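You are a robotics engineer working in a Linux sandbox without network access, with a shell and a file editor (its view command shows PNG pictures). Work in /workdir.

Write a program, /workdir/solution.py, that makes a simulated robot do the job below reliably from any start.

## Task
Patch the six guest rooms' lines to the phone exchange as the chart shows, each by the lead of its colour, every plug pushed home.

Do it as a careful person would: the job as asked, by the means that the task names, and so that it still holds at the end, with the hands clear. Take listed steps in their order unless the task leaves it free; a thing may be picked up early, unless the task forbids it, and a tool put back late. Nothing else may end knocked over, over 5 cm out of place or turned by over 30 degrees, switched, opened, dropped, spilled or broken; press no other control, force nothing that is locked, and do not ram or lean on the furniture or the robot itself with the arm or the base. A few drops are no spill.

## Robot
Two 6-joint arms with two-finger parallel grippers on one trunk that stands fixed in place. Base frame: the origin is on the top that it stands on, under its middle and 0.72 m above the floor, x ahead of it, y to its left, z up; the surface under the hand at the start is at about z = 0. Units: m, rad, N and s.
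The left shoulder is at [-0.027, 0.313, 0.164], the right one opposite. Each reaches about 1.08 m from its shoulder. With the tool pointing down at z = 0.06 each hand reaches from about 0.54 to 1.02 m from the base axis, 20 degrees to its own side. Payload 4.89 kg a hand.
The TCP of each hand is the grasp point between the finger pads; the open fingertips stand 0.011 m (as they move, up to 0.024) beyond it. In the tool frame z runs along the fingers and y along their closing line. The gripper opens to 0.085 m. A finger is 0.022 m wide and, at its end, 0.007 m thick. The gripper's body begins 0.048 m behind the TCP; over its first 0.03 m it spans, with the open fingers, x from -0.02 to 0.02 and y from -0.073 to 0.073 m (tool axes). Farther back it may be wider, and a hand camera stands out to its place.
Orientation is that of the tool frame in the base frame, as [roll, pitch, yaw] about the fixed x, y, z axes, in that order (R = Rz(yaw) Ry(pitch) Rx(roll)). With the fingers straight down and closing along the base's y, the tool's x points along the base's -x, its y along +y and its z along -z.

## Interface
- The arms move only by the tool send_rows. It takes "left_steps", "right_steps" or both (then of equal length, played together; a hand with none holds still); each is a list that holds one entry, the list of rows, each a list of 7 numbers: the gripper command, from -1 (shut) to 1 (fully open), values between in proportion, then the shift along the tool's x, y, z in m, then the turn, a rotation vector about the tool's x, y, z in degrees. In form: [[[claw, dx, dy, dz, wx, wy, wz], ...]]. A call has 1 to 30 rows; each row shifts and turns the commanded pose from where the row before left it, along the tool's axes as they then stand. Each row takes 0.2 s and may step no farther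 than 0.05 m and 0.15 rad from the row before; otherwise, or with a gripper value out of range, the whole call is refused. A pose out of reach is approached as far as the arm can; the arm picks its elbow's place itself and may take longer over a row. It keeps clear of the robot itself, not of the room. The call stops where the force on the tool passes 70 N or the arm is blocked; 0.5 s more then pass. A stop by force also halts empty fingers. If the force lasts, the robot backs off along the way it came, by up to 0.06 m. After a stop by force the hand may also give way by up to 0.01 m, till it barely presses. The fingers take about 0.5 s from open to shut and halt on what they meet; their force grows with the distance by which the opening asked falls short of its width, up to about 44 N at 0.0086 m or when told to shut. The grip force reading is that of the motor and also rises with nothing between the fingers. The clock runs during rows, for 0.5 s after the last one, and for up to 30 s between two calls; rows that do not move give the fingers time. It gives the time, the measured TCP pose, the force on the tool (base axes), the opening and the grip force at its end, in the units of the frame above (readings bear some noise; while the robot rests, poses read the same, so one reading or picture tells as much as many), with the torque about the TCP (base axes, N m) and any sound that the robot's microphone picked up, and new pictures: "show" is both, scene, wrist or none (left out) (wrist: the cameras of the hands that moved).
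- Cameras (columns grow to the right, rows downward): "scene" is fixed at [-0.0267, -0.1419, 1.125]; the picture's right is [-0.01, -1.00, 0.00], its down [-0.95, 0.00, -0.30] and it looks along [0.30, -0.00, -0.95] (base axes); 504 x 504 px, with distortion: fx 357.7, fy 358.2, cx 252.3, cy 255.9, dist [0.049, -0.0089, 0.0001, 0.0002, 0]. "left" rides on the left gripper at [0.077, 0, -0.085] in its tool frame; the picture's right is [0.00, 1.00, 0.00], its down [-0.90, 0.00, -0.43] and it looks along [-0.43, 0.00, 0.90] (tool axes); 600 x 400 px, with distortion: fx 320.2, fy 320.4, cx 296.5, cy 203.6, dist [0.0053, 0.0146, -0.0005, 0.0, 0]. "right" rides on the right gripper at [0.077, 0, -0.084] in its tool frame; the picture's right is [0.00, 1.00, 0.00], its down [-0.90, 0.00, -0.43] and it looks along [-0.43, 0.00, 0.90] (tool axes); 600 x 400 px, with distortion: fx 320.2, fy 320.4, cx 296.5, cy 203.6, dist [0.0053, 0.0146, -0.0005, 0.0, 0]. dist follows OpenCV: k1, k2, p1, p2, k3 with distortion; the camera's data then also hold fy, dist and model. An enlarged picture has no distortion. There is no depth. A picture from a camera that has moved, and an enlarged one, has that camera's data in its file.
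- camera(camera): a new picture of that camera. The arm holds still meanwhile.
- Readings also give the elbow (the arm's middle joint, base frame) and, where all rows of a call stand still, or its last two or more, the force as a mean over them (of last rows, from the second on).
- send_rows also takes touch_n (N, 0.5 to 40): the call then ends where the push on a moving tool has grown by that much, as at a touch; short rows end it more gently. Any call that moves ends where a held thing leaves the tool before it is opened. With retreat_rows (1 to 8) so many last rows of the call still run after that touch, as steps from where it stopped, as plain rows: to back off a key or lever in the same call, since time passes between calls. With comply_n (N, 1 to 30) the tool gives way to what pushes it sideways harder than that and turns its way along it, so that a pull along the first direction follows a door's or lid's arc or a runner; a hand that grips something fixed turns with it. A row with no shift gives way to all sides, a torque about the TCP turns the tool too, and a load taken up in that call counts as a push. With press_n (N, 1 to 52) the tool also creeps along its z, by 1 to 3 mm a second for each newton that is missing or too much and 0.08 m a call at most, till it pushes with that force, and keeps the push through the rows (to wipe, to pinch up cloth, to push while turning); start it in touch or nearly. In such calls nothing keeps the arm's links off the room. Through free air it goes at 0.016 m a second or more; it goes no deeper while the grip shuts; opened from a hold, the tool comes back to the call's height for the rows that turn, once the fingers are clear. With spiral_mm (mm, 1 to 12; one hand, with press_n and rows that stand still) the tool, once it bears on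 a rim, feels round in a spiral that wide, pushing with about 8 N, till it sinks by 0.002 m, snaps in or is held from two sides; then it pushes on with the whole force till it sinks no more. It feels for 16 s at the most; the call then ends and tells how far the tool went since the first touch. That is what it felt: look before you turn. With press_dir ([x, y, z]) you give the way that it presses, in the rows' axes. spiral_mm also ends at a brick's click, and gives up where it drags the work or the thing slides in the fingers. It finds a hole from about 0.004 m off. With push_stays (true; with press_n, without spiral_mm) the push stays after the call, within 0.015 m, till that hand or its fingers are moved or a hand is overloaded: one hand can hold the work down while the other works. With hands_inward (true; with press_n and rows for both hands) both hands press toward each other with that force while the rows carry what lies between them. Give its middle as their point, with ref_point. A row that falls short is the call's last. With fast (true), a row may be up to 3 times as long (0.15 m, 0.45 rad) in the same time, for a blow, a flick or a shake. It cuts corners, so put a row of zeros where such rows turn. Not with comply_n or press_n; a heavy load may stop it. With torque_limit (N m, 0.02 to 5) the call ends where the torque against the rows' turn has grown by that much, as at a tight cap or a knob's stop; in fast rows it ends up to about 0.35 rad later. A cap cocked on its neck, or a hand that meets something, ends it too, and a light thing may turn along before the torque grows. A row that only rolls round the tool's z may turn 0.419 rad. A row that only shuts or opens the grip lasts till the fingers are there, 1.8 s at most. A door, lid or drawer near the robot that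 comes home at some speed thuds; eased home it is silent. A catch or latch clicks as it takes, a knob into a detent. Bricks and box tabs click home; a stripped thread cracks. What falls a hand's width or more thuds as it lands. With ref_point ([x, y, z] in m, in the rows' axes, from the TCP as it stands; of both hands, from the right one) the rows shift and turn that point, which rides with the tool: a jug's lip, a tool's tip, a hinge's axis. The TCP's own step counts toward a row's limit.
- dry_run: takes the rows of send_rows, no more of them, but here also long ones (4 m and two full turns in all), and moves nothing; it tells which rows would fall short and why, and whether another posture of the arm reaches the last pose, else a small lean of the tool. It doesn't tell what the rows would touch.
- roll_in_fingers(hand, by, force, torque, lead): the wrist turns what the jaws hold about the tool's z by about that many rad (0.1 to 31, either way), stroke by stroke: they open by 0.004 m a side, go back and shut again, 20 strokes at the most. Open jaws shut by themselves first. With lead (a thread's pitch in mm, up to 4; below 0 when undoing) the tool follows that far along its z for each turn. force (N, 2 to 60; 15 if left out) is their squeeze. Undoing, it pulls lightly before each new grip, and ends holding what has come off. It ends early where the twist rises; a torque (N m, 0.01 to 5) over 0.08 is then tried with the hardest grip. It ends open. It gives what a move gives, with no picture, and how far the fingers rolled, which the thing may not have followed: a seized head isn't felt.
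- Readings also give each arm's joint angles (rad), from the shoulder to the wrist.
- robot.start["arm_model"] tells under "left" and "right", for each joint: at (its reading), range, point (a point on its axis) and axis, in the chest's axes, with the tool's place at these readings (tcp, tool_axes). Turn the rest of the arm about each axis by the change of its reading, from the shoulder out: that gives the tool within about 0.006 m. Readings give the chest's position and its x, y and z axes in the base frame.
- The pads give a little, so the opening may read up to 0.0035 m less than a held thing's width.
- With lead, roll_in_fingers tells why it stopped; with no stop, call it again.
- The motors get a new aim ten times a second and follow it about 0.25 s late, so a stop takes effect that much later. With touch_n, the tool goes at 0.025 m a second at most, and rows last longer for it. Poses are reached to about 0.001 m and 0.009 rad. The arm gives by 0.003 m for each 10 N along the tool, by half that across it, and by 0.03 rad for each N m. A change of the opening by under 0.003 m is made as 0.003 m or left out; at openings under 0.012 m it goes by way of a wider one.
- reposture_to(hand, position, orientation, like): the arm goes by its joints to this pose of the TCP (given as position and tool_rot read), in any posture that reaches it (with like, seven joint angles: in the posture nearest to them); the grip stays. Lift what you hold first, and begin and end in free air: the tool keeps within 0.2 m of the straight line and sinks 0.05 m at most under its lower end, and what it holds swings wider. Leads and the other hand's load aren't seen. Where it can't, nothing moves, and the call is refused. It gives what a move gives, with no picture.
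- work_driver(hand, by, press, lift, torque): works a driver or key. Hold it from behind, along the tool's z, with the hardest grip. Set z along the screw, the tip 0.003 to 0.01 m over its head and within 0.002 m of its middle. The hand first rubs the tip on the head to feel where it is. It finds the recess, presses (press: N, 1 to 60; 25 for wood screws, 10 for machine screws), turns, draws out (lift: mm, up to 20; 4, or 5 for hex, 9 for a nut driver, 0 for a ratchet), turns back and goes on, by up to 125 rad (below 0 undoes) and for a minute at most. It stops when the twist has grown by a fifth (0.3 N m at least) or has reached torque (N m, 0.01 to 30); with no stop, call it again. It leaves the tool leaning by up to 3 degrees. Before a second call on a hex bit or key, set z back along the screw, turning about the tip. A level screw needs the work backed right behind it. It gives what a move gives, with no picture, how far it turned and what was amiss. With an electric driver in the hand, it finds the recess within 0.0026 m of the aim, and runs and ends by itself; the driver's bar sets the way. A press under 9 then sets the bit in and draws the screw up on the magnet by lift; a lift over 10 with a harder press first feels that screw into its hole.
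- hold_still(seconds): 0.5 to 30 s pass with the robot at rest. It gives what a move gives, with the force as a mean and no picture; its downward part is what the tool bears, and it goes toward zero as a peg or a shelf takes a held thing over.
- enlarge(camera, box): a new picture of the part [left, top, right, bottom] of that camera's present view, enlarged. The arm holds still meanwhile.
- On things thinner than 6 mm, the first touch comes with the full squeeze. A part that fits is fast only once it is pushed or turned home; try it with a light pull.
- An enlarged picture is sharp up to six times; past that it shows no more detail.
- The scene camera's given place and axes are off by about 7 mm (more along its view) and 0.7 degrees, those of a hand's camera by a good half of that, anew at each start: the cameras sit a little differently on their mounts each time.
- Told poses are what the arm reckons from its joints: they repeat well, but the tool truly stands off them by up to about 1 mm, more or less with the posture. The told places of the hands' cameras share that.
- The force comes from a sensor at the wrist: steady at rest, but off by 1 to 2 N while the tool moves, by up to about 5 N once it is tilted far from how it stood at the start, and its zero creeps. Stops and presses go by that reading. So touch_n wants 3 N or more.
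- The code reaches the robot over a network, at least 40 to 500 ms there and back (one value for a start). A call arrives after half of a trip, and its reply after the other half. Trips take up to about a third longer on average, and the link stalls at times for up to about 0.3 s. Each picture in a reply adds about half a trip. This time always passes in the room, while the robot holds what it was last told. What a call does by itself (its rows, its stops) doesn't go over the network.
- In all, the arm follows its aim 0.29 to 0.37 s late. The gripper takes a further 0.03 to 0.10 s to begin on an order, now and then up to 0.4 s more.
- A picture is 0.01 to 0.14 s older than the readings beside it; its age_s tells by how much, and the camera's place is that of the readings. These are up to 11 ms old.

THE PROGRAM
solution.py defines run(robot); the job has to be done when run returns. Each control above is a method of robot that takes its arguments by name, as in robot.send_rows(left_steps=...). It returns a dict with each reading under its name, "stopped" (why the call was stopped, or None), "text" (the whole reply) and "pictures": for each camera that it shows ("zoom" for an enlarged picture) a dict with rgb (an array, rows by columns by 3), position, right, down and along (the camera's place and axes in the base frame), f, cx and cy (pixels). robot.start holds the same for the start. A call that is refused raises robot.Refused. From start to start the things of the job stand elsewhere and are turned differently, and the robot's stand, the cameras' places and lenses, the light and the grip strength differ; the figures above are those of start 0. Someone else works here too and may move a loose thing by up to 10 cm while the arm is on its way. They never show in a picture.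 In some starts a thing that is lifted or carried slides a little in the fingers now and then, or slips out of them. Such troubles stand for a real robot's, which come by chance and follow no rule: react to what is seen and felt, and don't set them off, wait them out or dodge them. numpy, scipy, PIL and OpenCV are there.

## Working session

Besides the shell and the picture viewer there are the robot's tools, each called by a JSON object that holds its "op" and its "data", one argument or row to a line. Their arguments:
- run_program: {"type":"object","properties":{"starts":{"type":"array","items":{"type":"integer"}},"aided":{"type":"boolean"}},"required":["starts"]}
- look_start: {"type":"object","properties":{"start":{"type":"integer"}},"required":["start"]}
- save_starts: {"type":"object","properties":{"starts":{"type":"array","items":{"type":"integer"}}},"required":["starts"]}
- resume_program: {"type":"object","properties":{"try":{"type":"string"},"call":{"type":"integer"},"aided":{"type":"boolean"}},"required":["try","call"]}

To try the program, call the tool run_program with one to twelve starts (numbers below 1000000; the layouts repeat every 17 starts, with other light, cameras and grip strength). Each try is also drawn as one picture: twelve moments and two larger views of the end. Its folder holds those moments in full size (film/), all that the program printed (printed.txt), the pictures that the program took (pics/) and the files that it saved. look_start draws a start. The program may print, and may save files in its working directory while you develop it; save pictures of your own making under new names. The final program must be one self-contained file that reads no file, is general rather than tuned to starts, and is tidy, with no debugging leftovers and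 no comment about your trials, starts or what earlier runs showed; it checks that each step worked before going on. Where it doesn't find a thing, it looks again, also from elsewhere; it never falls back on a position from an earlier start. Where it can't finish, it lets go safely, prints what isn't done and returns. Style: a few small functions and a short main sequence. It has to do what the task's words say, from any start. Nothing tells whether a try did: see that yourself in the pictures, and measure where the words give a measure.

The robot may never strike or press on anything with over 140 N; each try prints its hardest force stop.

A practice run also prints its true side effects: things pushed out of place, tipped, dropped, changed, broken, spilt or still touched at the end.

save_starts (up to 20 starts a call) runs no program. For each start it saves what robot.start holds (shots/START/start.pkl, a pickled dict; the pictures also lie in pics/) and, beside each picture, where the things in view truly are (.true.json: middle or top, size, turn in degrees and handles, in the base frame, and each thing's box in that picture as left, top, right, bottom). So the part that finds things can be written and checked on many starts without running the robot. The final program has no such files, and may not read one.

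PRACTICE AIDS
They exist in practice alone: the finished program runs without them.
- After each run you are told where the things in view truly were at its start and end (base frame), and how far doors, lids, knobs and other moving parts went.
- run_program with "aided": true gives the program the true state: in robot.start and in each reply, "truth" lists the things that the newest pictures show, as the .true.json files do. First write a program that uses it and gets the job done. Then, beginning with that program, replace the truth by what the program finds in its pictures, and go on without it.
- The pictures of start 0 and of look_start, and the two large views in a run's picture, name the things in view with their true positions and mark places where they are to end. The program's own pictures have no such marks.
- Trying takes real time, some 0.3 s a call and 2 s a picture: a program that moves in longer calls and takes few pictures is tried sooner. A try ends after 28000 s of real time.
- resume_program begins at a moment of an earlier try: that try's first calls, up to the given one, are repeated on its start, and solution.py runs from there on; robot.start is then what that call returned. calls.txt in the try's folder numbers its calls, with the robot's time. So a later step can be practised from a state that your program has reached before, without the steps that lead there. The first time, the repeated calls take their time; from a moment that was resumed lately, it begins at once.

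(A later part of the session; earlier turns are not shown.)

View /workdir/v/a.png

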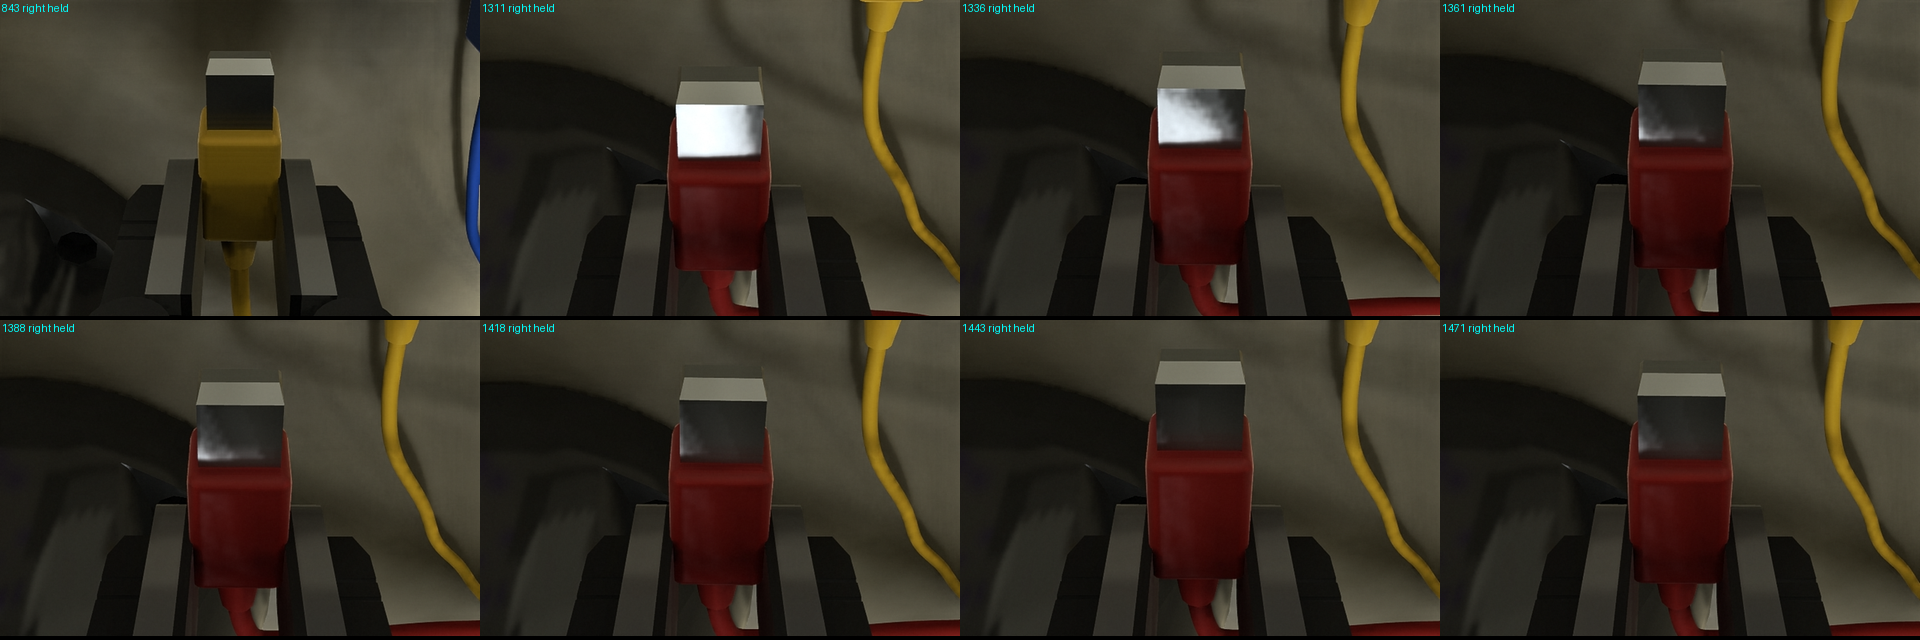

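```bash
cd /workdir && ls && wc -l src/* && cat mk.sh && cat src/a_base.py src/b_arm.py
```

```text
cal.pkl
chart.pkl
dev0.py
devlib.py
e1.py
e2.py
e3.py
e4.py
ed.py
held.pkl
ins.sh
lg.py
lg.sh
mk.sh
mont.py
names.py
o0.txt
o1.txt
pics
runs
sh.py
shots
solution.py
src
src_v1
src_v2
src_v3
src_v4
src_v5
src_v6
st.py
start0
sv.py
t1.py
t10.py
t11.py
t12.py
t13.py
t14.py
t15.py
t16.py
t17.py
t18.py
t19.py
t2.py
t20.py
t21.py
t22.py
t3.py
t4.py
t5.py
t6.py
t7.py
t8.py
t9.py
v
   99 src/a_base.py
  162 src/b_arm.py
   88 src/c_boxes.py
   43 src/collect.py
   73 src/d_chart.py
   44 src/dev_log.py
  187 src/e_leads.py
   39 src/e_leadz_held.py
  353 src/f_desk.py
  562 src/g_work.py
   23 src/reach.py
   25 src/x_exp.py.txt
   45 src/x_lift.py.txt
   36 src/x_roll.py.txt
   17 src/x_stress.py.txt
 1796 total
cd /workdir; cat src/[a-z]_*.py src/dev_log.py $1 > solution.py; python3 names.py
"""Patch the guest rooms' lines to the phone exchange as the chart shows."""
import contextlib
import functools
import itertools
from dataclasses import dataclass

import cv2
import numpy as np
from scipy import ndimage
from scipy.optimize import least_squares, linear_sum_assignment
from scipy.spatial import ConvexHull
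from scipy.spatial.distance import cdist
from scipy.spatial.transform import Rotation

MM = 0.001


class Trouble(Exception):
    """A step did not work."""


# ---------------------------------------------------------------- poses and pictures

def pose(position=(0, 0, 0), yaw=0.0, pitch=0.0, roll=0.0):
    """A 4 x 4 transform; the angles are in degrees."""
    result = np.eye(4)
    result[:3, :3] = Rotation.from_euler("xyz", [roll, pitch, yaw], degrees=True).as_matrix()
    result[:3, 3] = position
    return result


def shift(x=0.0, y=0.0, z=0.0):
    result = np.eye(4)
    result[:3, 3] = x, y, z
    return result


def inv(frame):
    return np.linalg.inv(frame)


def apply(frame, points):
    return np.asarray(points, float) @ frame[:3, :3].T + frame[:3, 3]


def apart(frame, other):
    return np.linalg.norm(frame[:3, 3] - other[:3, 3])


def yaw_of(frame):
    return np.degrees(np.arctan2(-frame[0, 1], frame[1, 1]))


def wrap(angle):
    return (angle + 180.0) % 360.0 - 180.0


def grid(*axes):
    return np.stack(np.meshgrid(*axes, indexing="ij"), -1)


def sample(image, pixels):
    """Values of an image at a two-dimensional array of pixel positions."""
    return cv2.remap(image, pixels.astype(np.float32), None, cv2.INTER_LINEAR,
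                     borderMode=cv2.BORDER_REPLICATE)


class View:
    """A picture with its camera; `mount` corrects the camera's told pose."""

    def __init__(self, picture, mount):
        self.rgb = np.asarray(picture["rgb"], np.float32)
        self.size = np.array(self.rgb.shape[1::-1])
        self.focal = np.array([picture["f"], picture.get("fy", picture["f"])])
        self.centre = np.array([picture["cx"], picture["cy"]])
        if picture.get("dist") is not None:
            matrix = np.vstack([np.column_stack([np.diag(self.focal), self.centre]), [0, 0, 1]])
            self.rgb = cv2.undistort(self.rgb, matrix, np.asarray(picture["dist"], float))
        axes = np.column_stack([picture["right"], picture["down"], picture["along"]])
        self.told = pose(picture["position"])
        self.told[:3, :3] = Rotation.from_matrix(axes).as_matrix()
        self.frame = self.told @ mount

    def project(self, points):
        local = (np.asarray(points) - self.frame[:3, 3]) @ self.frame[:3, :3]
        return self.centre + self.focal * local[..., :2] / np.maximum(local[..., 2:], 1e-3)

    def shows(self, points, margin=0):
        pixels = self.project(points)
        return np.all((pixels >= margin) & (pixels <= self.size - 1 - margin), -1)

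    def rays(self, pixels):
        flat = (np.asarray(pixels, float) - self.centre) / self.focal
        return np.concatenate([flat, np.ones_like(flat[..., :1])], -1) @ self.frame[:3, :3].T

    def at_height(self, pixels, z):
        """Where the rays through these pixels meet the level plane at height z."""
        rays = self.rays(pixels)
        return self.frame[:3, 3] + rays * (z - self.frame[2, 3]) / np.minimum(rays[..., 2:], -1e-3)


# ---------------------------------------------------------------- the arms

# A hand's frame lies where the fingers hold a plug: x ahead (away from the camera), z up the
# fingers. A "place" is that frame as (x, y, z, yaw, pitch, roll), with the yaw not wrapped.
TOOL_IN_HAND = pose((0, 0, 21 * MM), pitch=180)
FULL_GAP, MOST_ROWS = 85 * MM, 30
WRIST, WRIST_LINK, WRIST_OFFSET = (0, 0, 0.263), 0.1, 0.127
SHOULDER_LEVEL, SHOULDER_OFFSET, UPPER_ARM, FOREARM, LINK_RADIUS = 0.164, 0.138, 0.425, 0.392, 0.06


def frame_of(place):
    return pose(place[:3], *place[3:])


def place_of(frame, near_yaw=0.0):
    roll, pitch, yaw = Rotation.from_matrix(frame[:3, :3]).as_euler("xyz", degrees=True)
    return np.array([*frame[:3, 3], near_yaw + wrap(yaw - near_yaw), pitch, roll])


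def at_level(place, z):
    return np.array([*place[:2], z, *place[3:]])


def twist(vector):
    """The transform of a shift and a rotation vector."""
    result = shift(*vector[:3])
    result[:3, :3] = cv2.Rodrigues(np.array(vector[3:6], float))[0]
    return result


class Arm:
    """One arm with its gripper and camera."""

    def __init__(self, robot, side):
        self.robot, self.side = robot, side
        self.sign = 1 if side == "left" else -1
        self.reply = robot.start
        self.base = np.array(robot.start["arm_model"][side]["point"][0][:2])
        self.gap = FULL_GAP
        self.heard, self.way_back = "", []
        self.mount, self.boxes, self.table_tint = np.eye(4), None, None
        self.aim = place_of(self.frame)
        self.first_view = View(robot.camera(camera=side)["pictures"][side], self.mount)
        self.camera_in_hand = inv(self.frame) @ self.first_view.told

    def read(self, name):
        return np.array(self.reply[f"{self.side}_{name}"])

    @property
    def frame(self):
        tool = pose(self.read("position"), *np.degrees(self.read("tool_rot")[::-1]))
        return tool @ inv(TOOL_IN_HAND)

    def radius(self, frame):
        """How far the wrist stands from the arm's base with the hand at this frame."""
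        return np.linalg.norm(apply(frame, WRIST)[:2] - self.base)

    def heading(self, frame):
        x, y = apply(frame, WRIST)[:2] - self.base
        return np.degrees(np.arctan2(y, x) + self.sign * np.arcsin(min(1, WRIST_OFFSET / np.hypot(x, y))))

    def place_for(self, frame):
        """The frame as a place, with the yaw that keeps the wrist within its range."""
        return place_of(frame, self.heading(frame))

    def joints(self, frame):
        """The arm's corners from shoulder to wrist with the hand at this frame; None if out of reach."""
        plane = pose((*self.base, SHOULDER_LEVEL), self.heading(frame))
        link = np.cross(plane[:3, 1], frame[:3, 2])
        out, side, up = apply(inv(plane), apply(frame, WRIST) - WRIST_LINK * link / np.linalg.norm(link))
        span = np.hypot(out, up)
        if not 0.11 < span < UPPER_ARM + FOREARM - 0.01:
            return None
        lift = np.arctan2(up, out) + np.arccos((UPPER_ARM ** 2 + span ** 2 - FOREARM ** 2) / (2 * UPPER_ARM * span))
        x, y, z = UPPER_ARM * np.cos(lift), -self.sign * SHOULDER_OFFSET, UPPER_ARM * np.sin(lift)
        return apply(plane, [(0, 0, 0), (0, y, 0), (x, y, z), (x, 0, z), (out, 0, up), (out, side, up)])

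    def path(self, places, step, turn, first=None):
        """The way from the present aim or a first place through these places, cut into steps."""
        path = []
        for start, end in zip([self.aim if first is None else first, *places], places):
            change = np.subtract(end, start)
            count = max(1, np.linalg.norm(change[:3]) / step, np.linalg.norm(change[3:]) / turn)
            path += list(np.linspace(start, end, int(np.ceil(count)) + 1)[1:])
        return path

    def rows(self, path):
        rows, tool = [], frame_of(self.aim) @ TOOL_IN_HAND
        for place in path:
            move = inv(tool) @ frame_of(place) @ TOOL_IN_HAND
            way = move[:3, 3].round(4)
            angles = Rotation.from_matrix(move[:3, :3]).as_rotvec(degrees=True).round(2)
            rows.append([2 * float(self.gap) / FULL_GAP - 1, *way.tolist(), *angles.tolist()])
            tool = tool @ twist([*way, *np.radians(angles)])
        return rows

    def can_reach(self, *places):
        paths = [self.path(places, 0.02 * coarse, 8 * coarse) for coarse in (1, 1.5, 2.2, 3.5, 8)]
        rows = self.rows(next((path for path in paths if len(path) <= MOST_ROWS), paths[-1]))
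        try:
            reply = self.robot.dry_run(**{f"{self.side}_steps": [rows]})
        except self.robot.Refused:
            return False
        return "would fall short" not in reply["text"]

    def move(self, *places, step=0.04, turn=6.5, **options):
        """Go through the places; tells whether the last was reached without a stop."""
        path = [self.aim, *self.path(places, step, turn)]
        rows = self.rows(path[1:])
        for first in range(0, len(rows), MOST_ROWS):
            self.reply = self.robot.send_rows(**{f"{self.side}_steps": [rows[first:first + MOST_ROWS]]}, **options)
            self.heard += " ".join(line for line in self.reply["text"].splitlines() if "heard" in line)
            if self.reply["stopped"] or "out of reach" in self.reply["text"]:
                misses = [apart(frame_of(place), self.frame) + abs(wrap(place[3] - yaw_of(self.frame))) * MM for place in path]
                self.way_back = path[np.argmin(misses)::-1]
                self.aim = place_of(self.frame, self.way_back[0][3])
                return False
        self.aim = np.array(places[-1], float)
        return True

    def go(self, *places, **options):
        """A move through free air, after which the reading corrects the aim."""
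        arrived = self.move(*places, **options)
        error = place_of(self.frame, self.aim[3]) - self.aim
        self.aim = self.aim + error * np.where(np.abs(error) > [1.5 * MM] * 3 + [0.8] * 3, 1.0, 0.35)
        return arrived

    def go_back(self, **options):
        """After a stop, ease off and return the way the hand came."""
        way = self.way_back
        self.go(*way[:2], step=5 * MM)
        self.go(*way[2:], way[-1], **options)

    def go_or_return(self, *places, **options):
        arrived = self.go(*places, **options)
        if not arrived:
            self.go_back(**options)
        return arrived

    def set_gap(self, gap):
        self.gap = gap
        self.move(self.aim)

    def viewpoint(self, point, distance, yaw=0.0, pitch=0.0, slant=18.0):
        """The place from which the camera sees a point at `slant` degrees to the fingers."""
        sight = distance * np.array([np.sin(np.radians(slant)), 0, -np.cos(np.radians(slant))])
        offset = self.camera_in_hand[:3, 3] + sight
        return place_of(pose(point, yaw, pitch) @ shift(*-offset), yaw)

    def look(self, points=None):
        """A picture from the hand's camera, enlarged to the given points."""
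        if points is None:
            return View(self.robot.camera(camera=self.side)["pictures"][self.side], self.mount)
        whole = self.first_view
        whole.frame = self.frame @ self.camera_in_hand @ self.mount
        pixels = whole.project(np.reshape(points, (-1, 3)))
        size = whole.size * np.clip(np.max(np.ptp(pixels, axis=0) / whole.size), 0.18, 0.95)
        corner = np.clip((pixels.min(0) + pixels.max(0) - size) / 2, 0, whole.size - size)
        box = [int(round(edge)) for edge in (*corner, *(corner + size))]
        return View(self.robot.enlarge(camera=self.side, box=box)["pictures"]["zoom"], self.mount)
```

```bash
cd /workdir && cat src/c_boxes.py src/d_chart.py
```

```text
# ---------------------------------------------------------------- the two jack boxes

# A box's frame lies on the table under the middle of its face; x points into the jacks.
BOX_WIDTH, BOX_DEPTH, BOX_HEIGHT, BOX_SPACING = 0.222, 0.090, 0.062, 0.234
JACKS = np.array([[0, (2.5 - n) * 36 * MM, 30 * MM] for n in range(6)])
JACK_HALF_SIZE = np.array([6.7, 4.9]) * MM
GUESTS, EXCHANGE = 0, 1


def log_grey(view):
    return np.log(view.rgb.mean(2) + 8)


def detail(image, fine, coarse):
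    image = image.astype(np.float32)
    return cv2.GaussianBlur(image, (0, 0), fine) - cv2.GaussianBlur(image, (0, 0), coarse)


def find_boxes(view):
    """Best match of the pale guest box beside the dark exchange: score and frame between them."""
    cell = 2.5 * MM
    xs, ys = np.arange(0.15, 0.60, cell), np.arange(-0.58, 0.58, cell)
    tx, ty = np.arange(0, BOX_DEPTH + 0.02, cell), np.arange(-0.25, 0.251, cell)
    x, y = tx[:, None], np.abs(np.abs(ty) - BOX_SPACING / 2)
    labels = (np.abs(x - 0.012) < 0.007) & (np.abs(y % 0.036 - 0.018) < np.where(ty > 0, 0.014, 0.006))
    titles = (np.abs(x - 0.051) < 0.006) & (y < 0.077)
    tops = (x < BOX_DEPTH) & (y < BOX_WIDTH / 2)
    template = detail(tops * np.where(ty > 0, 0.7, -0.8) * (1 - 0.9 * (labels | titles)), 1, 4)
    plane, grey, found = grid(xs, ys, [BOX_HEIGHT])[:, :, 0], log_grey(view), []
    for yaw in np.arange(-15, 15.1, 1.0):
        top = detail(sample(grey, view.project(apply(pose(yaw=yaw), plane))), 1, 4)
        _, score, _, (col, row) = cv2.minMaxLoc(cv2.matchTemplate(top, template, cv2.TM_CCOEFF_NORMED))
        found.append((score, pose(yaw=yaw) @ shift(xs[row] - tx[0], ys[col] - ty[0])))
    return max(found, key=lambda item: item[0])


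def peak(scores):
    """The highest score and its (row, column), between the cells."""
    row, col = np.add(np.unravel_index(scores[1:-1, 1:-1].argmax(), np.subtract(scores.shape, 2)), 1)
    lines = np.array([scores[row - 1:row + 2, col], scores[row, col - 1:col + 2]])
    offset = lines @ [-0.5, 0, 0.5] / np.maximum(lines @ [-1, 2, -1], 1e-9)
    return scores[row, col], np.array([row, col]) + np.clip(offset, -1, 1)


def find_jacks(view, box, which, slack):
    """The jacks that show within `slack` of where they are expected, as (number, pixel)."""
    cell = 0.25 * MM
    outside = np.max(np.abs(grid(np.arange(-44, 45), np.arange(-36, 37))) * cell - JACK_HALF_SIZE, -1)
    hole, rim = outside < 0, np.abs(outside) < 0.5 * MM
    template = detail(-1.0 * hole if which == GUESTS else rim - 0.25 * hole, 2, 14)
    room = int(slack / cell)
    face = grid([0], np.arange(-44 - room, 45 + room), np.arange(-36 - room, 37 + room))[0] * cell
    grey, matches = log_grey(view), {}
    for number, jack in enumerate(JACKS):
        if view.shows(apply(box, jack), margin=20):
            patch = sample(grey, view.project(apply(box, jack + face)))
            matches[number] = cv2.matchTemplate(detail(patch, 1.5, 14), template, cv2.TM_CCOEFF_NORMED)
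    if len(matches) < 3:
        return []
    votes = sum(cv2.dilate(match.clip(0) ** 2, np.ones((13, 13))) for match in matches.values())
    common = peak(cv2.GaussianBlur(votes, (0, 0), 3))[1]
    near = np.abs(grid(*[np.arange(2 * room + 1)] * 2) - common).max(-1) < 16
    peaks = {number: peak(match * near) for number, match in matches.items()}
    return [(number, view.project(apply(box, JACKS[number] + [0, *(at - room) * cell])))
            for number, (score, at) in peaks.items() if score > 0.7]


def adjust(sightings, rough_boxes):
    """The camera's mount and the boxes' frames that best explain the jacks seen."""
    spread = np.array([5, 5, 5, 7, 7, 7] + [12, 12, 0.5, 2, 0.1, 20] * 2) * MM

    def unpack(values):
        mount, *moves = map(twist, (values * spread).reshape(3, 6))
        return mount, [box @ move for box, move in zip(rough_boxes, moves)]

    def misfit(values):
        mount, boxes = unpack(values)
        errors = [values]
        for view, which, jacks in sightings:
            view.frame = view.told @ mount
            errors += [(view.project(apply(boxes[which], JACKS[number])) - pixel) / view.focal / 0.0015
                       for number, pixel in jacks]
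        return np.concatenate(errors)

    fit = least_squares(misfit, np.zeros(18), loss="soft_l1", f_scale=2, ftol=1e-4)
    return *unpack(fit.x), np.sqrt(np.sum(fit.fun[18:] ** 2) / max(len(fit.fun) - 18, 1))


# ---------------------------------------------------------------- the chart

# The chart's frame lies on the table under the middle of its lower edge; x of SHEET runs up it.
SHEET = pose((0, 0, 4 * MM), pitch=-60)
CHART_WIDTH, CHART_LENGTH, CHART_DEPTH = 0.42, 0.30, 0.22
CHART_ROWS = 0.052 + 0.034 * np.arange(6)
DIGIT_COLUMN, LETTER_COLUMN = 0.135, -0.143
INKS = {"red": (0.85, 0.2, 0.2), "yellow": (1.0, 0.8, 0.2), "green": (0.2, 0.62, 0.3),
        "blue": (0.15, 0.35, 0.75), "purple": (0.55, 0.22, 0.7), "white": (1.0, 1.0, 1.0)}


def find_chart(view, middle):
    """Best match of the chart's print somewhere behind the boxes: score and frame."""
    cell = 3 * MM
    ups, ys = np.arange(0.03, 0.29, cell), np.arange(-160, 161) * cell
    up, y = ups[:, None], ys[np.abs(ys) < 0.2]
    rows = np.abs(up - CHART_ROWS).min(1, keepdims=True) < 0.012
    columns = (np.abs(y) < 0.102) + 0.6 * (np.abs(y - 0.155) < 0.03) + 0.7 * (np.abs(y - LETTER_COLUMN) < 0.011)
    template = detail(-(rows * columns + 0.7 * (up > 0.261)), 1, 8)
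    paleness, sheet = np.log(view.rgb.min(2) + 20), apply(SHEET, grid(ups, ys, [0])[:, :, 0])

    def match(x, yaw):
        frame = middle @ pose((x, 0, 0), yaw)
        flat = detail(sample(paleness, view.project(apply(frame, sheet))), 1, 8)
        scores = cv2.matchTemplate(flat, template, cv2.TM_CCOEFF_NORMED)[0]
        return scores.max(), x, yaw, frame @ shift(y=ys[scores.argmax()] - y[0])

    best = (0, 0.2, 0)
    for step, count in ((1, 13), (0.25, 4)):
        steps = step * np.arange(-count, count + 1)
        tries = itertools.product(best[1] + 0.01 * steps, best[2] + 3 * steps[np.abs(steps) < 9])
        best = max((match(x, yaw) for x, yaw in tries), key=lambda item: item[0])
    return best[0], best[3]


def glyph(ink):
    """The blot of ink nearest to the middle of a patch, stretched to a standard size."""
    labels, count = ndimage.label(ink > (ink.min() + ink.max()) / 2)
    sizes = ndimage.sum_labels(np.outer(*map(np.hanning, ink.shape)), labels, range(1, count + 1))
    shape = ink[ndimage.find_objects(labels)[np.argmax(sizes)]] if count else ink
    shape = detail(cv2.resize(shape, (24, 32), interpolation=cv2.INTER_AREA), 1.2, 12).ravel()
    return (shape - shape.mean()) / (shape.std() * np.sqrt(shape.size) + 1e-9)


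def assign(likeness, names):
    """One name for each row, each name used once, and the poorest likeness among them."""
    rows, columns = linear_sum_assignment(likeness, maximize=True)
    return [names[column] for column in columns], likeness[rows, columns].min()


def read_chart(view, chart):
    """For each lead's colour its guest jack and its exchange jack; None if the print is unclear."""
    def patches(y, half_width, half_height):
        area = grid(np.linspace(half_height, -half_height, 64), np.linspace(half_width, -half_width, 64), [0])
        return [sample(view.rgb, view.project(apply(chart @ SHEET, area[:, :, 0] + [row, y, 0])))
                for row in CHART_ROWS]

    def read_column(y, half_width, signs, font):
        drawn = [cv2.putText(np.zeros((100, 100), np.uint8), sign, (20, 80), font, 3, 255, 10) for sign in signs]
        seen = [glyph(-patch.mean(2)) for patch in patches(y, half_width, 0.017)]
        return assign(np.inner(seen, [glyph(image.astype(np.float32)) for image in drawn]), range(6))

    inks = [np.median(bar, (0, 1)) / np.median(paper, (0, 1))
            for bar, paper in zip(patches(-0.08, 0.012, 0.006), patches(-0.117, 0.006, 0.006))]
    colours, colour_fit = assign(1 - cdist(inks, list(INKS.values())), list(INKS))
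    rooms, room_fit = read_column(DIGIT_COLUMN - 0.002, 0.0125, "123456", cv2.FONT_HERSHEY_COMPLEX)
    letters, letter_fit = read_column(LETTER_COLUMN, 0.017, "ABCDEF", cv2.FONT_HERSHEY_DUPLEX)
    print('fits', np.round([colour_fit, room_fit, letter_fit], 2), end=' ')  # DEV
    if min(colour_fit, room_fit, letter_fit) > 0.4:
        return dict(zip(colours, zip(rooms, letters)))
    return None
```

```bash
cd /workdir && cat src/e_leads.py src/e_leadz_held.py src/dev_log.py
```

```text
# ---------------------------------------------------------------- seeing the leads

def block(xs, ys, zs):
    return grid(xs, ys, zs).reshape(-1, 3)


class Solid:
    """A convex obstacle; a coloured one could be mistaken for a lead."""

    def __init__(self, corners, coloured=True):
        hull = ConvexHull(corners)
        self.planes, self.coloured = hull.equations, coloured
        self.points = np.linspace(corners[hull.simplices], corners[np.roll(hull.simplices, 1, 1)], 12).reshape(-1, 3)

    def distance(self, points):
        return (points @ self.planes[:, :3].T + self.planes[:, 3]).max(-1)


def box_solid(box):
    return Solid(apply(box, block([0, BOX_DEPTH], [-BOX_WIDTH / 2 - MM, BOX_WIDTH / 2 + MM], [0, BOX_HEIGHT])), False)


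def chart_solid(chart):
    """The chart with a margin above and the space behind it."""
    sides = [-CHART_WIDTH / 2 - 4 * MM, CHART_WIDTH / 2 + 4 * MM]
    sheet = apply(SHEET, block([-4 * MM, CHART_LENGTH + 0.02], sides, [0]))
    return Solid(apply(chart, [*sheet, *block([CHART_DEPTH], sides, [0, sheet[:, 2].max()])]))


def link_solid(start, end, radius):
    ball = block(*[[-1, -0.4, 0.4, 1]] * 3)
    ball = radius * ball / np.linalg.norm(ball, axis=1, keepdims=True)
    return Solid(np.vstack([start + ball, end + ball]))


def fill_hull(image, pixels, value):
    hull = cv2.convexHull(np.round(np.clip(pixels, -2e4, 2e4) * 16).astype(np.int32))
    return cv2.fillConvexPoly(image, hull, value, cv2.LINE_8, 4)


def ring(x, radius):
    angles = np.radians(np.arange(0, 360, 30))
    return np.column_stack([np.full(12, x), radius * np.cos(angles), radius * np.sin(angles)])


# A plug's frame lies on its axis where the fingers hold it; x points to its nose.
NOSE_TIP, HOME, PLUG_LEVEL = 27.5 * MM, 13 * MM, 7 * MM
BODY = np.vstack([block([-9.3, 14.5], [-7.5, 7.5], [-6, 6]), block([-8.3, 13.5], [-6.5, 6.5], [-7, 7])]) * MM
NOSE = block([14.5, 27.5], [-5.9, 5.9], [-4, 4]) * MM
BOOT = np.vstack([ring(-9, 4.2), ring(-20, 2.8)]) * MM
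STUB = np.vstack([ring(-20, 1.8), ring(-28, 1.8)]) * MM

# Tints are log(red / green) and log(green / blue), less those of the table.
COLOURS = list(INKS)
RED, YELLOW, GREEN, BLUE, PURPLE, WHITE, CARTON, BARE, HIDDEN = range(9)
TINTS = {(0.8, -0.08): RED, (0.48, -0.16): RED, (0.02, 0.7): YELLOW, (-0.65, 0.28): GREEN, (-0.45, 0.08): GREEN,
         (-0.45, -0.7): BLUE, (0.33, -0.78): PURPLE, (0.25, -0.55): PURPLE, (0.15, 0.31): CARTON,
         (0, 0): BARE, (0.05, 0.12): BARE, (-0.1, -0.2): BARE, (-0.42, -0.32): BARE}


def tints(rgb):
    return -np.diff(np.log(rgb + 10), axis=-1)


class Sight:
    """A view in which each pixel is labelled as a lead's colour, carton, bare or hidden."""

    def __init__(self, view, table_tint, solids):
        self.view, self.scale = view, view.focal[0] / view.frame[2, 3]
        rgb = cv2.GaussianBlur(view.rgb, (0, 0), 0.8)
        nearest = cdist((tints(rgb) - table_tint).reshape(-1, 2), list(TINTS)).argmin(1)
        labels = np.uint8(list(TINTS.values()))[nearest].reshape(rgb.shape[:2])
        for solid in solids:
            ahead = solid.points[apply(inv(view.frame), solid.points)[:, 2] > 0.02]
            if len(ahead):
                covered = fill_hull(0 * labels, view.project(ahead), 1) > 0
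                labels[covered & (solid.coloured | (labels >= WHITE))] = HIDDEN
        plain = (labels == BARE) & ~ndimage.binary_dilation(labels < WHITE, iterations=3)
        whiteness = self.whiteness(rgb, plain) * plain
        blue = rgb[..., 2]
        bright = (whiteness > np.where(blue > 235, 0.2, 0.36)) & (blue > np.percentile(blue, 40))
        labels[ndimage.binary_propagation(bright, mask=whiteness > 0.2)] = WHITE
        cores, rims = (cv2.morphologyEx(np.uint8(labels == CARTON), cv2.MORPH_OPEN, self.disc(width)) for width in (0.02, 0.004))
        cartons = rims & cv2.dilate(cores, self.disc(0.03))
        labels[labels == CARTON] = BARE
        for outline in cv2.findContours(cartons, cv2.RETR_EXTERNAL, cv2.CHAIN_APPROX_SIMPLE)[0]:
            labels[(fill_hull(0 * cartons, outline[:, 0], 1) > 0) & (labels >= WHITE)] = CARTON
        self.labels = labels
        self.plugs = [plug for colour in range(len(COLOURS)) for plug in self.find_plugs(colour)]

    def disc(self, width):
        return cv2.getStructuringElement(cv2.MORPH_ELLIPSE, (int(width * self.scale) | 1,) * 2)

    def whiteness(self, rgb, plain):
        """How much brighter and less tan each pixel is than the plain pixels around it."""
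        value = np.log(rgb + 10) @ np.float32([-0.6, 0, 1])
        step = max(1, int(2.5 * MM * self.scale))
        nearest = ndimage.distance_transform_edt(~plain[::step, ::step], return_indices=True)[1]
        around = ndimage.median_filter(value[::step, ::step][tuple(nearest)], 25, mode="nearest")
        return value - cv2.resize(around, value.shape[::-1])

    def label_at(self, points):
        pixels = np.clip(np.round(self.view.project(points)), 0, self.view.size - 1).astype(int)
        return np.where(self.view.shows(points), self.labels[pixels[..., 1], pixels[..., 0]], HIDDEN)

    def missing_cord(self, colour, frame):
        """The share of the stretch behind a plug in which no thin cord shows."""
        behind = self.label_at(apply(frame, grid(np.arange(-42, -25, 4), np.arange(-14, 15), [-2])[:, :, 0] * MM))
        widths = np.sum(behind == colour, axis=1)
        excused = np.any(behind == HIDDEN, axis=1) & (colour != WHITE)
        return np.mean((widths > 9) | (widths == 0) & ~excused)

    def fit_plug(self, colour, spot, yaws=range(0, 360, 15)):
        """The plug outline that best covers the colour near a spot: score and frame."""
        cell, half, room = 0.6 * MM, 62, 20
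        steps = np.arange(-half - room, half + room + 1) * cell
        area = spot + grid(steps, steps, [0])[:, :, 0]
        labels = self.label_at(area)
        evidence = np.float32(np.where(labels == colour, 1, np.where(labels < BARE, 0, -1)))
        evidence[labels == HIDDEN] = -0.3

        def match(yaw):
            frame = pose(spot, yaw)
            body, boot, stub, nose = [
                fill_hull(np.zeros((2 * half + 1,) * 2, np.uint8), half + (self.view.at_height(
                    self.view.project(apply(frame, part)), spot[2]) - spot)[:, 1::-1] / cell, 1)
                for part in (BODY, BOOT, STUB, NOSE)]
            inside = body | boot | stub
            halo = (cv2.dilate(body | boot, np.ones((11, 11))) > inside) * np.where(nose, colour != WHITE, 1)
            template = np.float32(inside / inside.sum() - halo / halo.sum()) / 2
            score, at = peak(cv2.matchTemplate(evidence, template, cv2.TM_CCORR))
            frame = shift(*(at - room) * cell) @ frame
            return score - 0.3 * self.missing_cord(colour, frame), yaw, frame

        best = max(map(match, yaws), key=lambda item: item[0])
        best = max(map(match, best[1] + np.arange(-10, 11, 2)), key=lambda item: item[0])
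        return Plug(colour, best[2], best[0], self)

    def find_plugs(self, colour):
        """Whatever looks at all like a plug of this colour."""
        cover = cv2.GaussianBlur(np.float32(self.labels == colour), (0, 0), 4 * MM * self.scale)
        blobs, count = ndimage.label((cover > 0.55) & (cover == cv2.dilate(cover, self.disc(0.012))))
        found = [self.fit_plug(colour, self.view.at_height((column, row), PLUG_LEVEL))
                 for row, column in ndimage.maximum_position(cover, blobs, range(1, count + 1))]
        found += [self.fit_plug(colour, apply(plug.frame, (0, side * 0.02, 0))) for plug in found for side in (1, -1)
                  if plug.score > 0.5 and self.label_at(apply(plug.frame, (0, side * 0.016, 0))) == colour]
        return [plug for plug in found if plug.score > 0.35
                and not any(other.score > plug.score and apart(plug.frame, other.frame) < 0.012 for other in found)]

    def find_cord(self, colour):
        """Frames on the table wherever a lead's cord runs straight, with x along it."""
        points = self.view.at_height(np.argwhere(self.labels == colour)[::2, ::-1], 2 * MM)[:, :2]
        for point in points[np.unique(np.round(points / 0.012), axis=0, return_index=True)[1]]:
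            near = points[np.linalg.norm(points - point, axis=1) < 0.014]
            spreads, axes = np.linalg.eigh(np.cov(near.T, bias=True))
            if (0.7 * MM) ** 2 < spreads[0] < (1.9 * MM) ** 2 and spreads[1] > (7 * MM) ** 2:
                yield pose((*near.mean(0), 0), np.degrees(np.arctan2(axes[1, 1], axes[0, 1])))

    def breaks(self, colour):
        """How often a lead passes under another one."""
        mask = np.uint8(self.labels == colour)
        pieces, count = ndimage.label(mask, np.ones((3, 3)))
        long = [max(mask[area].shape) > 0.02 * self.scale for area in ndimage.find_objects(pieces)]
        joined = cv2.dilate(np.uint8([False, *long])[pieces], self.disc(0.016))
        return sum(long) - ndimage.label(joined)[1]


@dataclass(eq=False)
class Plug:
    colour: int
    frame: np.ndarray
    score: float
    sight: Sight

    def in_view(self):
        return bool(self.sight.view.shows(apply(self.frame, [*BODY, *BOOT])).all())

    @property
    def is_clear(self):
        return bool(self.score > 0.58 and self.in_view)

    def solid(self):
        return Solid(apply(self.frame, [*NOSE, *BODY, *BOOT]))


# ---------------------------------------------------------------- seeing a plug in the fingers

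def both_sides(*edges):
    return [np.multiply(edge, [1, side, 1]) for edge in edges for side in (1, -1)]


NOSE_EDGES = both_sides([(26.6, 0, 4), (26.6, 5, 4)], [(19, 5.87, 4), (26, 5.87, 4)])
EDGES_FROM_BEHIND = NOSE_EDGES + both_sides(
    [(14.5, 0, 6.6), (14.5, 5, 6.6)], [(-8.1, 4.1, -6.6), (-8.1, 5.8, -6.6)], [(-19, 2.9, 0), (-15, 3.4, 0)])
EDGES_FROM_AHEAD = NOSE_EDGES + both_sides(
    [(14.7, 0, 4), (14.7, 5, 4)], [(26.6, 0, -4), (26.6, 5, -4)], [(-8.1, 4, 6.6), (-8.1, 5.8, 6.6)])


def fit_held_plug(view, expected):
    """How well a plug's edges show near the expected frame, and its shift along x and z and pitch from there."""
    ends = np.array(EDGES_FROM_BEHIND if (inv(expected) @ view.frame)[0, 3] < 0 else EDGES_FROM_AHEAD) * MM
    x, y, z = np.linspace(ends[:, 0], ends[:, 1], 8).T
    lengthwise = ends[:, 0, 0] != ends[:, 1, 0]

    def contrast(moves, blur):
        dx, dy, dz, pitch = (moves * [MM, MM, MM, np.pi / 180]).T[..., None, None]
        points = [dx + x * np.cos(pitch) + z * np.sin(pitch), dy + y, dz + z * np.cos(pitch) - x * np.sin(pitch)]
        pixels = view.project(apply(expected, np.stack(points, -1))).reshape(len(moves), -1, 2)
        slopes = np.gradient(cv2.GaussianBlur(np.sqrt(view.rgb), (0, 0), blur) * blur, axis=(0, 1))
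        down, across = (np.linalg.norm(sample(slope, pixels).reshape(-1, *x.shape, 3).mean(2), axis=2) for slope in slopes)
        return np.log(0.03 + np.where(lengthwise, across, down)).mean(1)

    def search(around, steps, counts, blur):
        tries = grid(*[step * np.arange(-count, count + 1) for step, count in zip(steps, counts)]).reshape(-1, 4)
        moves = around + tries
        scores = contrast(moves, blur) - 0.1 * np.linalg.norm(moves / [3, 2, 3, 6], axis=1)
        return scores.max(), moves[scores.argmax()]

    _, move = search(0, (0.5, 1, 1, 2), (14, 1, 7, 10), 3.5)
    _, move = search(move, (0.25, 0.2, 0.5, 0.7), (12, 3, 6, 5), 1.8)
    score, move = search(move, (0.1, 0.1, 0.2, 0.3), (12, 2, 5, 5), 1.3)
    return score, move[0] * MM, move[2] * MM, move[3]


import pickle, time, builtins
_out = open('out.txt', 'w')
np.set_printoptions(precision=4, suppress=True, linewidth=200)
def print(*a, **k):
    builtins.print(*a, **k, file=_out, flush=True)
class Tap:
    """Dev wrapper: logs calls and pictures."""
    def __init__(s, robot):
        s.r = robot; s.start = robot.start; s.Refused = robot.Refused; s.n = s.moves = 0; s.tag = ''; s.state = {k: v for k, v in robot.start.items() if k not in ('pictures', 'text')}
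        s.f = open('log.pkl', 'wb'); s.truth = robot.start.get('truth'); s.desk = None; s.dry = open('dry.txt', 'w')
    def note(s, **k):
        if s.f.tell() > 30e6 and 'pic' in k: s.f = open(f'log{s.n:05d}.pkl', 'wb')
        pickle.dump(dict(n=s.n, tag=s.tag, **k), s.f); s.f.flush()
    def error(s, plug):
        T = [t for t in s.truth or [] if COLOURS[plug.colour]+' phone' in t['name'] and 'yaw' in t]
        if not T: return ''
        t = min(T, key=lambda t: np.linalg.norm(t['centre'] - plug.frame[:3, 3]))
        return 'true ' + str((apply(inv(plug.frame), t['centre'])*1e3 - [4.8, 0, 0]).round(1)) + f" {t.get('tilt')}"
    def __getattr__(s, name):
        fn = getattr(s.r, name)
        def call(**k):
            o = fn(**k); s.n += 1; s.moves += name != 'dry_run'
            if 'time' in o: s.state = {a: v for a, v in o.items() if a not in ('pictures', 'text', 'truth')}
            if name in ('camera', 'enlarge'):
                p = dict(list(o['pictures'].values())[0]); s.truth = o.get('truth')
                p['rgb'] = cv2.imencode('.png', p['rgb'])[1]; x = {}
                if s.desk:
                    a = s.desk.arms[k['camera'] == 'right']
                    x = dict(mount=a.mount, boxes=a.boxes, tint=a.table_tint, hand=a.frame)
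                s.note(pic=p, side=k['camera'], state=s.state, truth=o.get('truth'), **x); s.tag = ''
            elif name == 'dry_run':
                if 'fall short' in o['text']: builtins.print(s.n, o['text'][:230], file=s.dry, flush=True)
            else:
                if o['stopped'] or 'out of reach' in o['text']:
                    print('   !!', s.n, [l[:200] for l in o['text'].split('\n') if 'stopped' in l or 'out of reach' in l])
                for l in o['text'].split('\n'):
                    if 'heard' in l and l.strip() != 'heard: snap': print('   !!', s.n, l)
            return o
        return call
CAP = 650
def meddle(desk, plugs, jacks, attempt): pass
def peek(grasp, spot): pass
```

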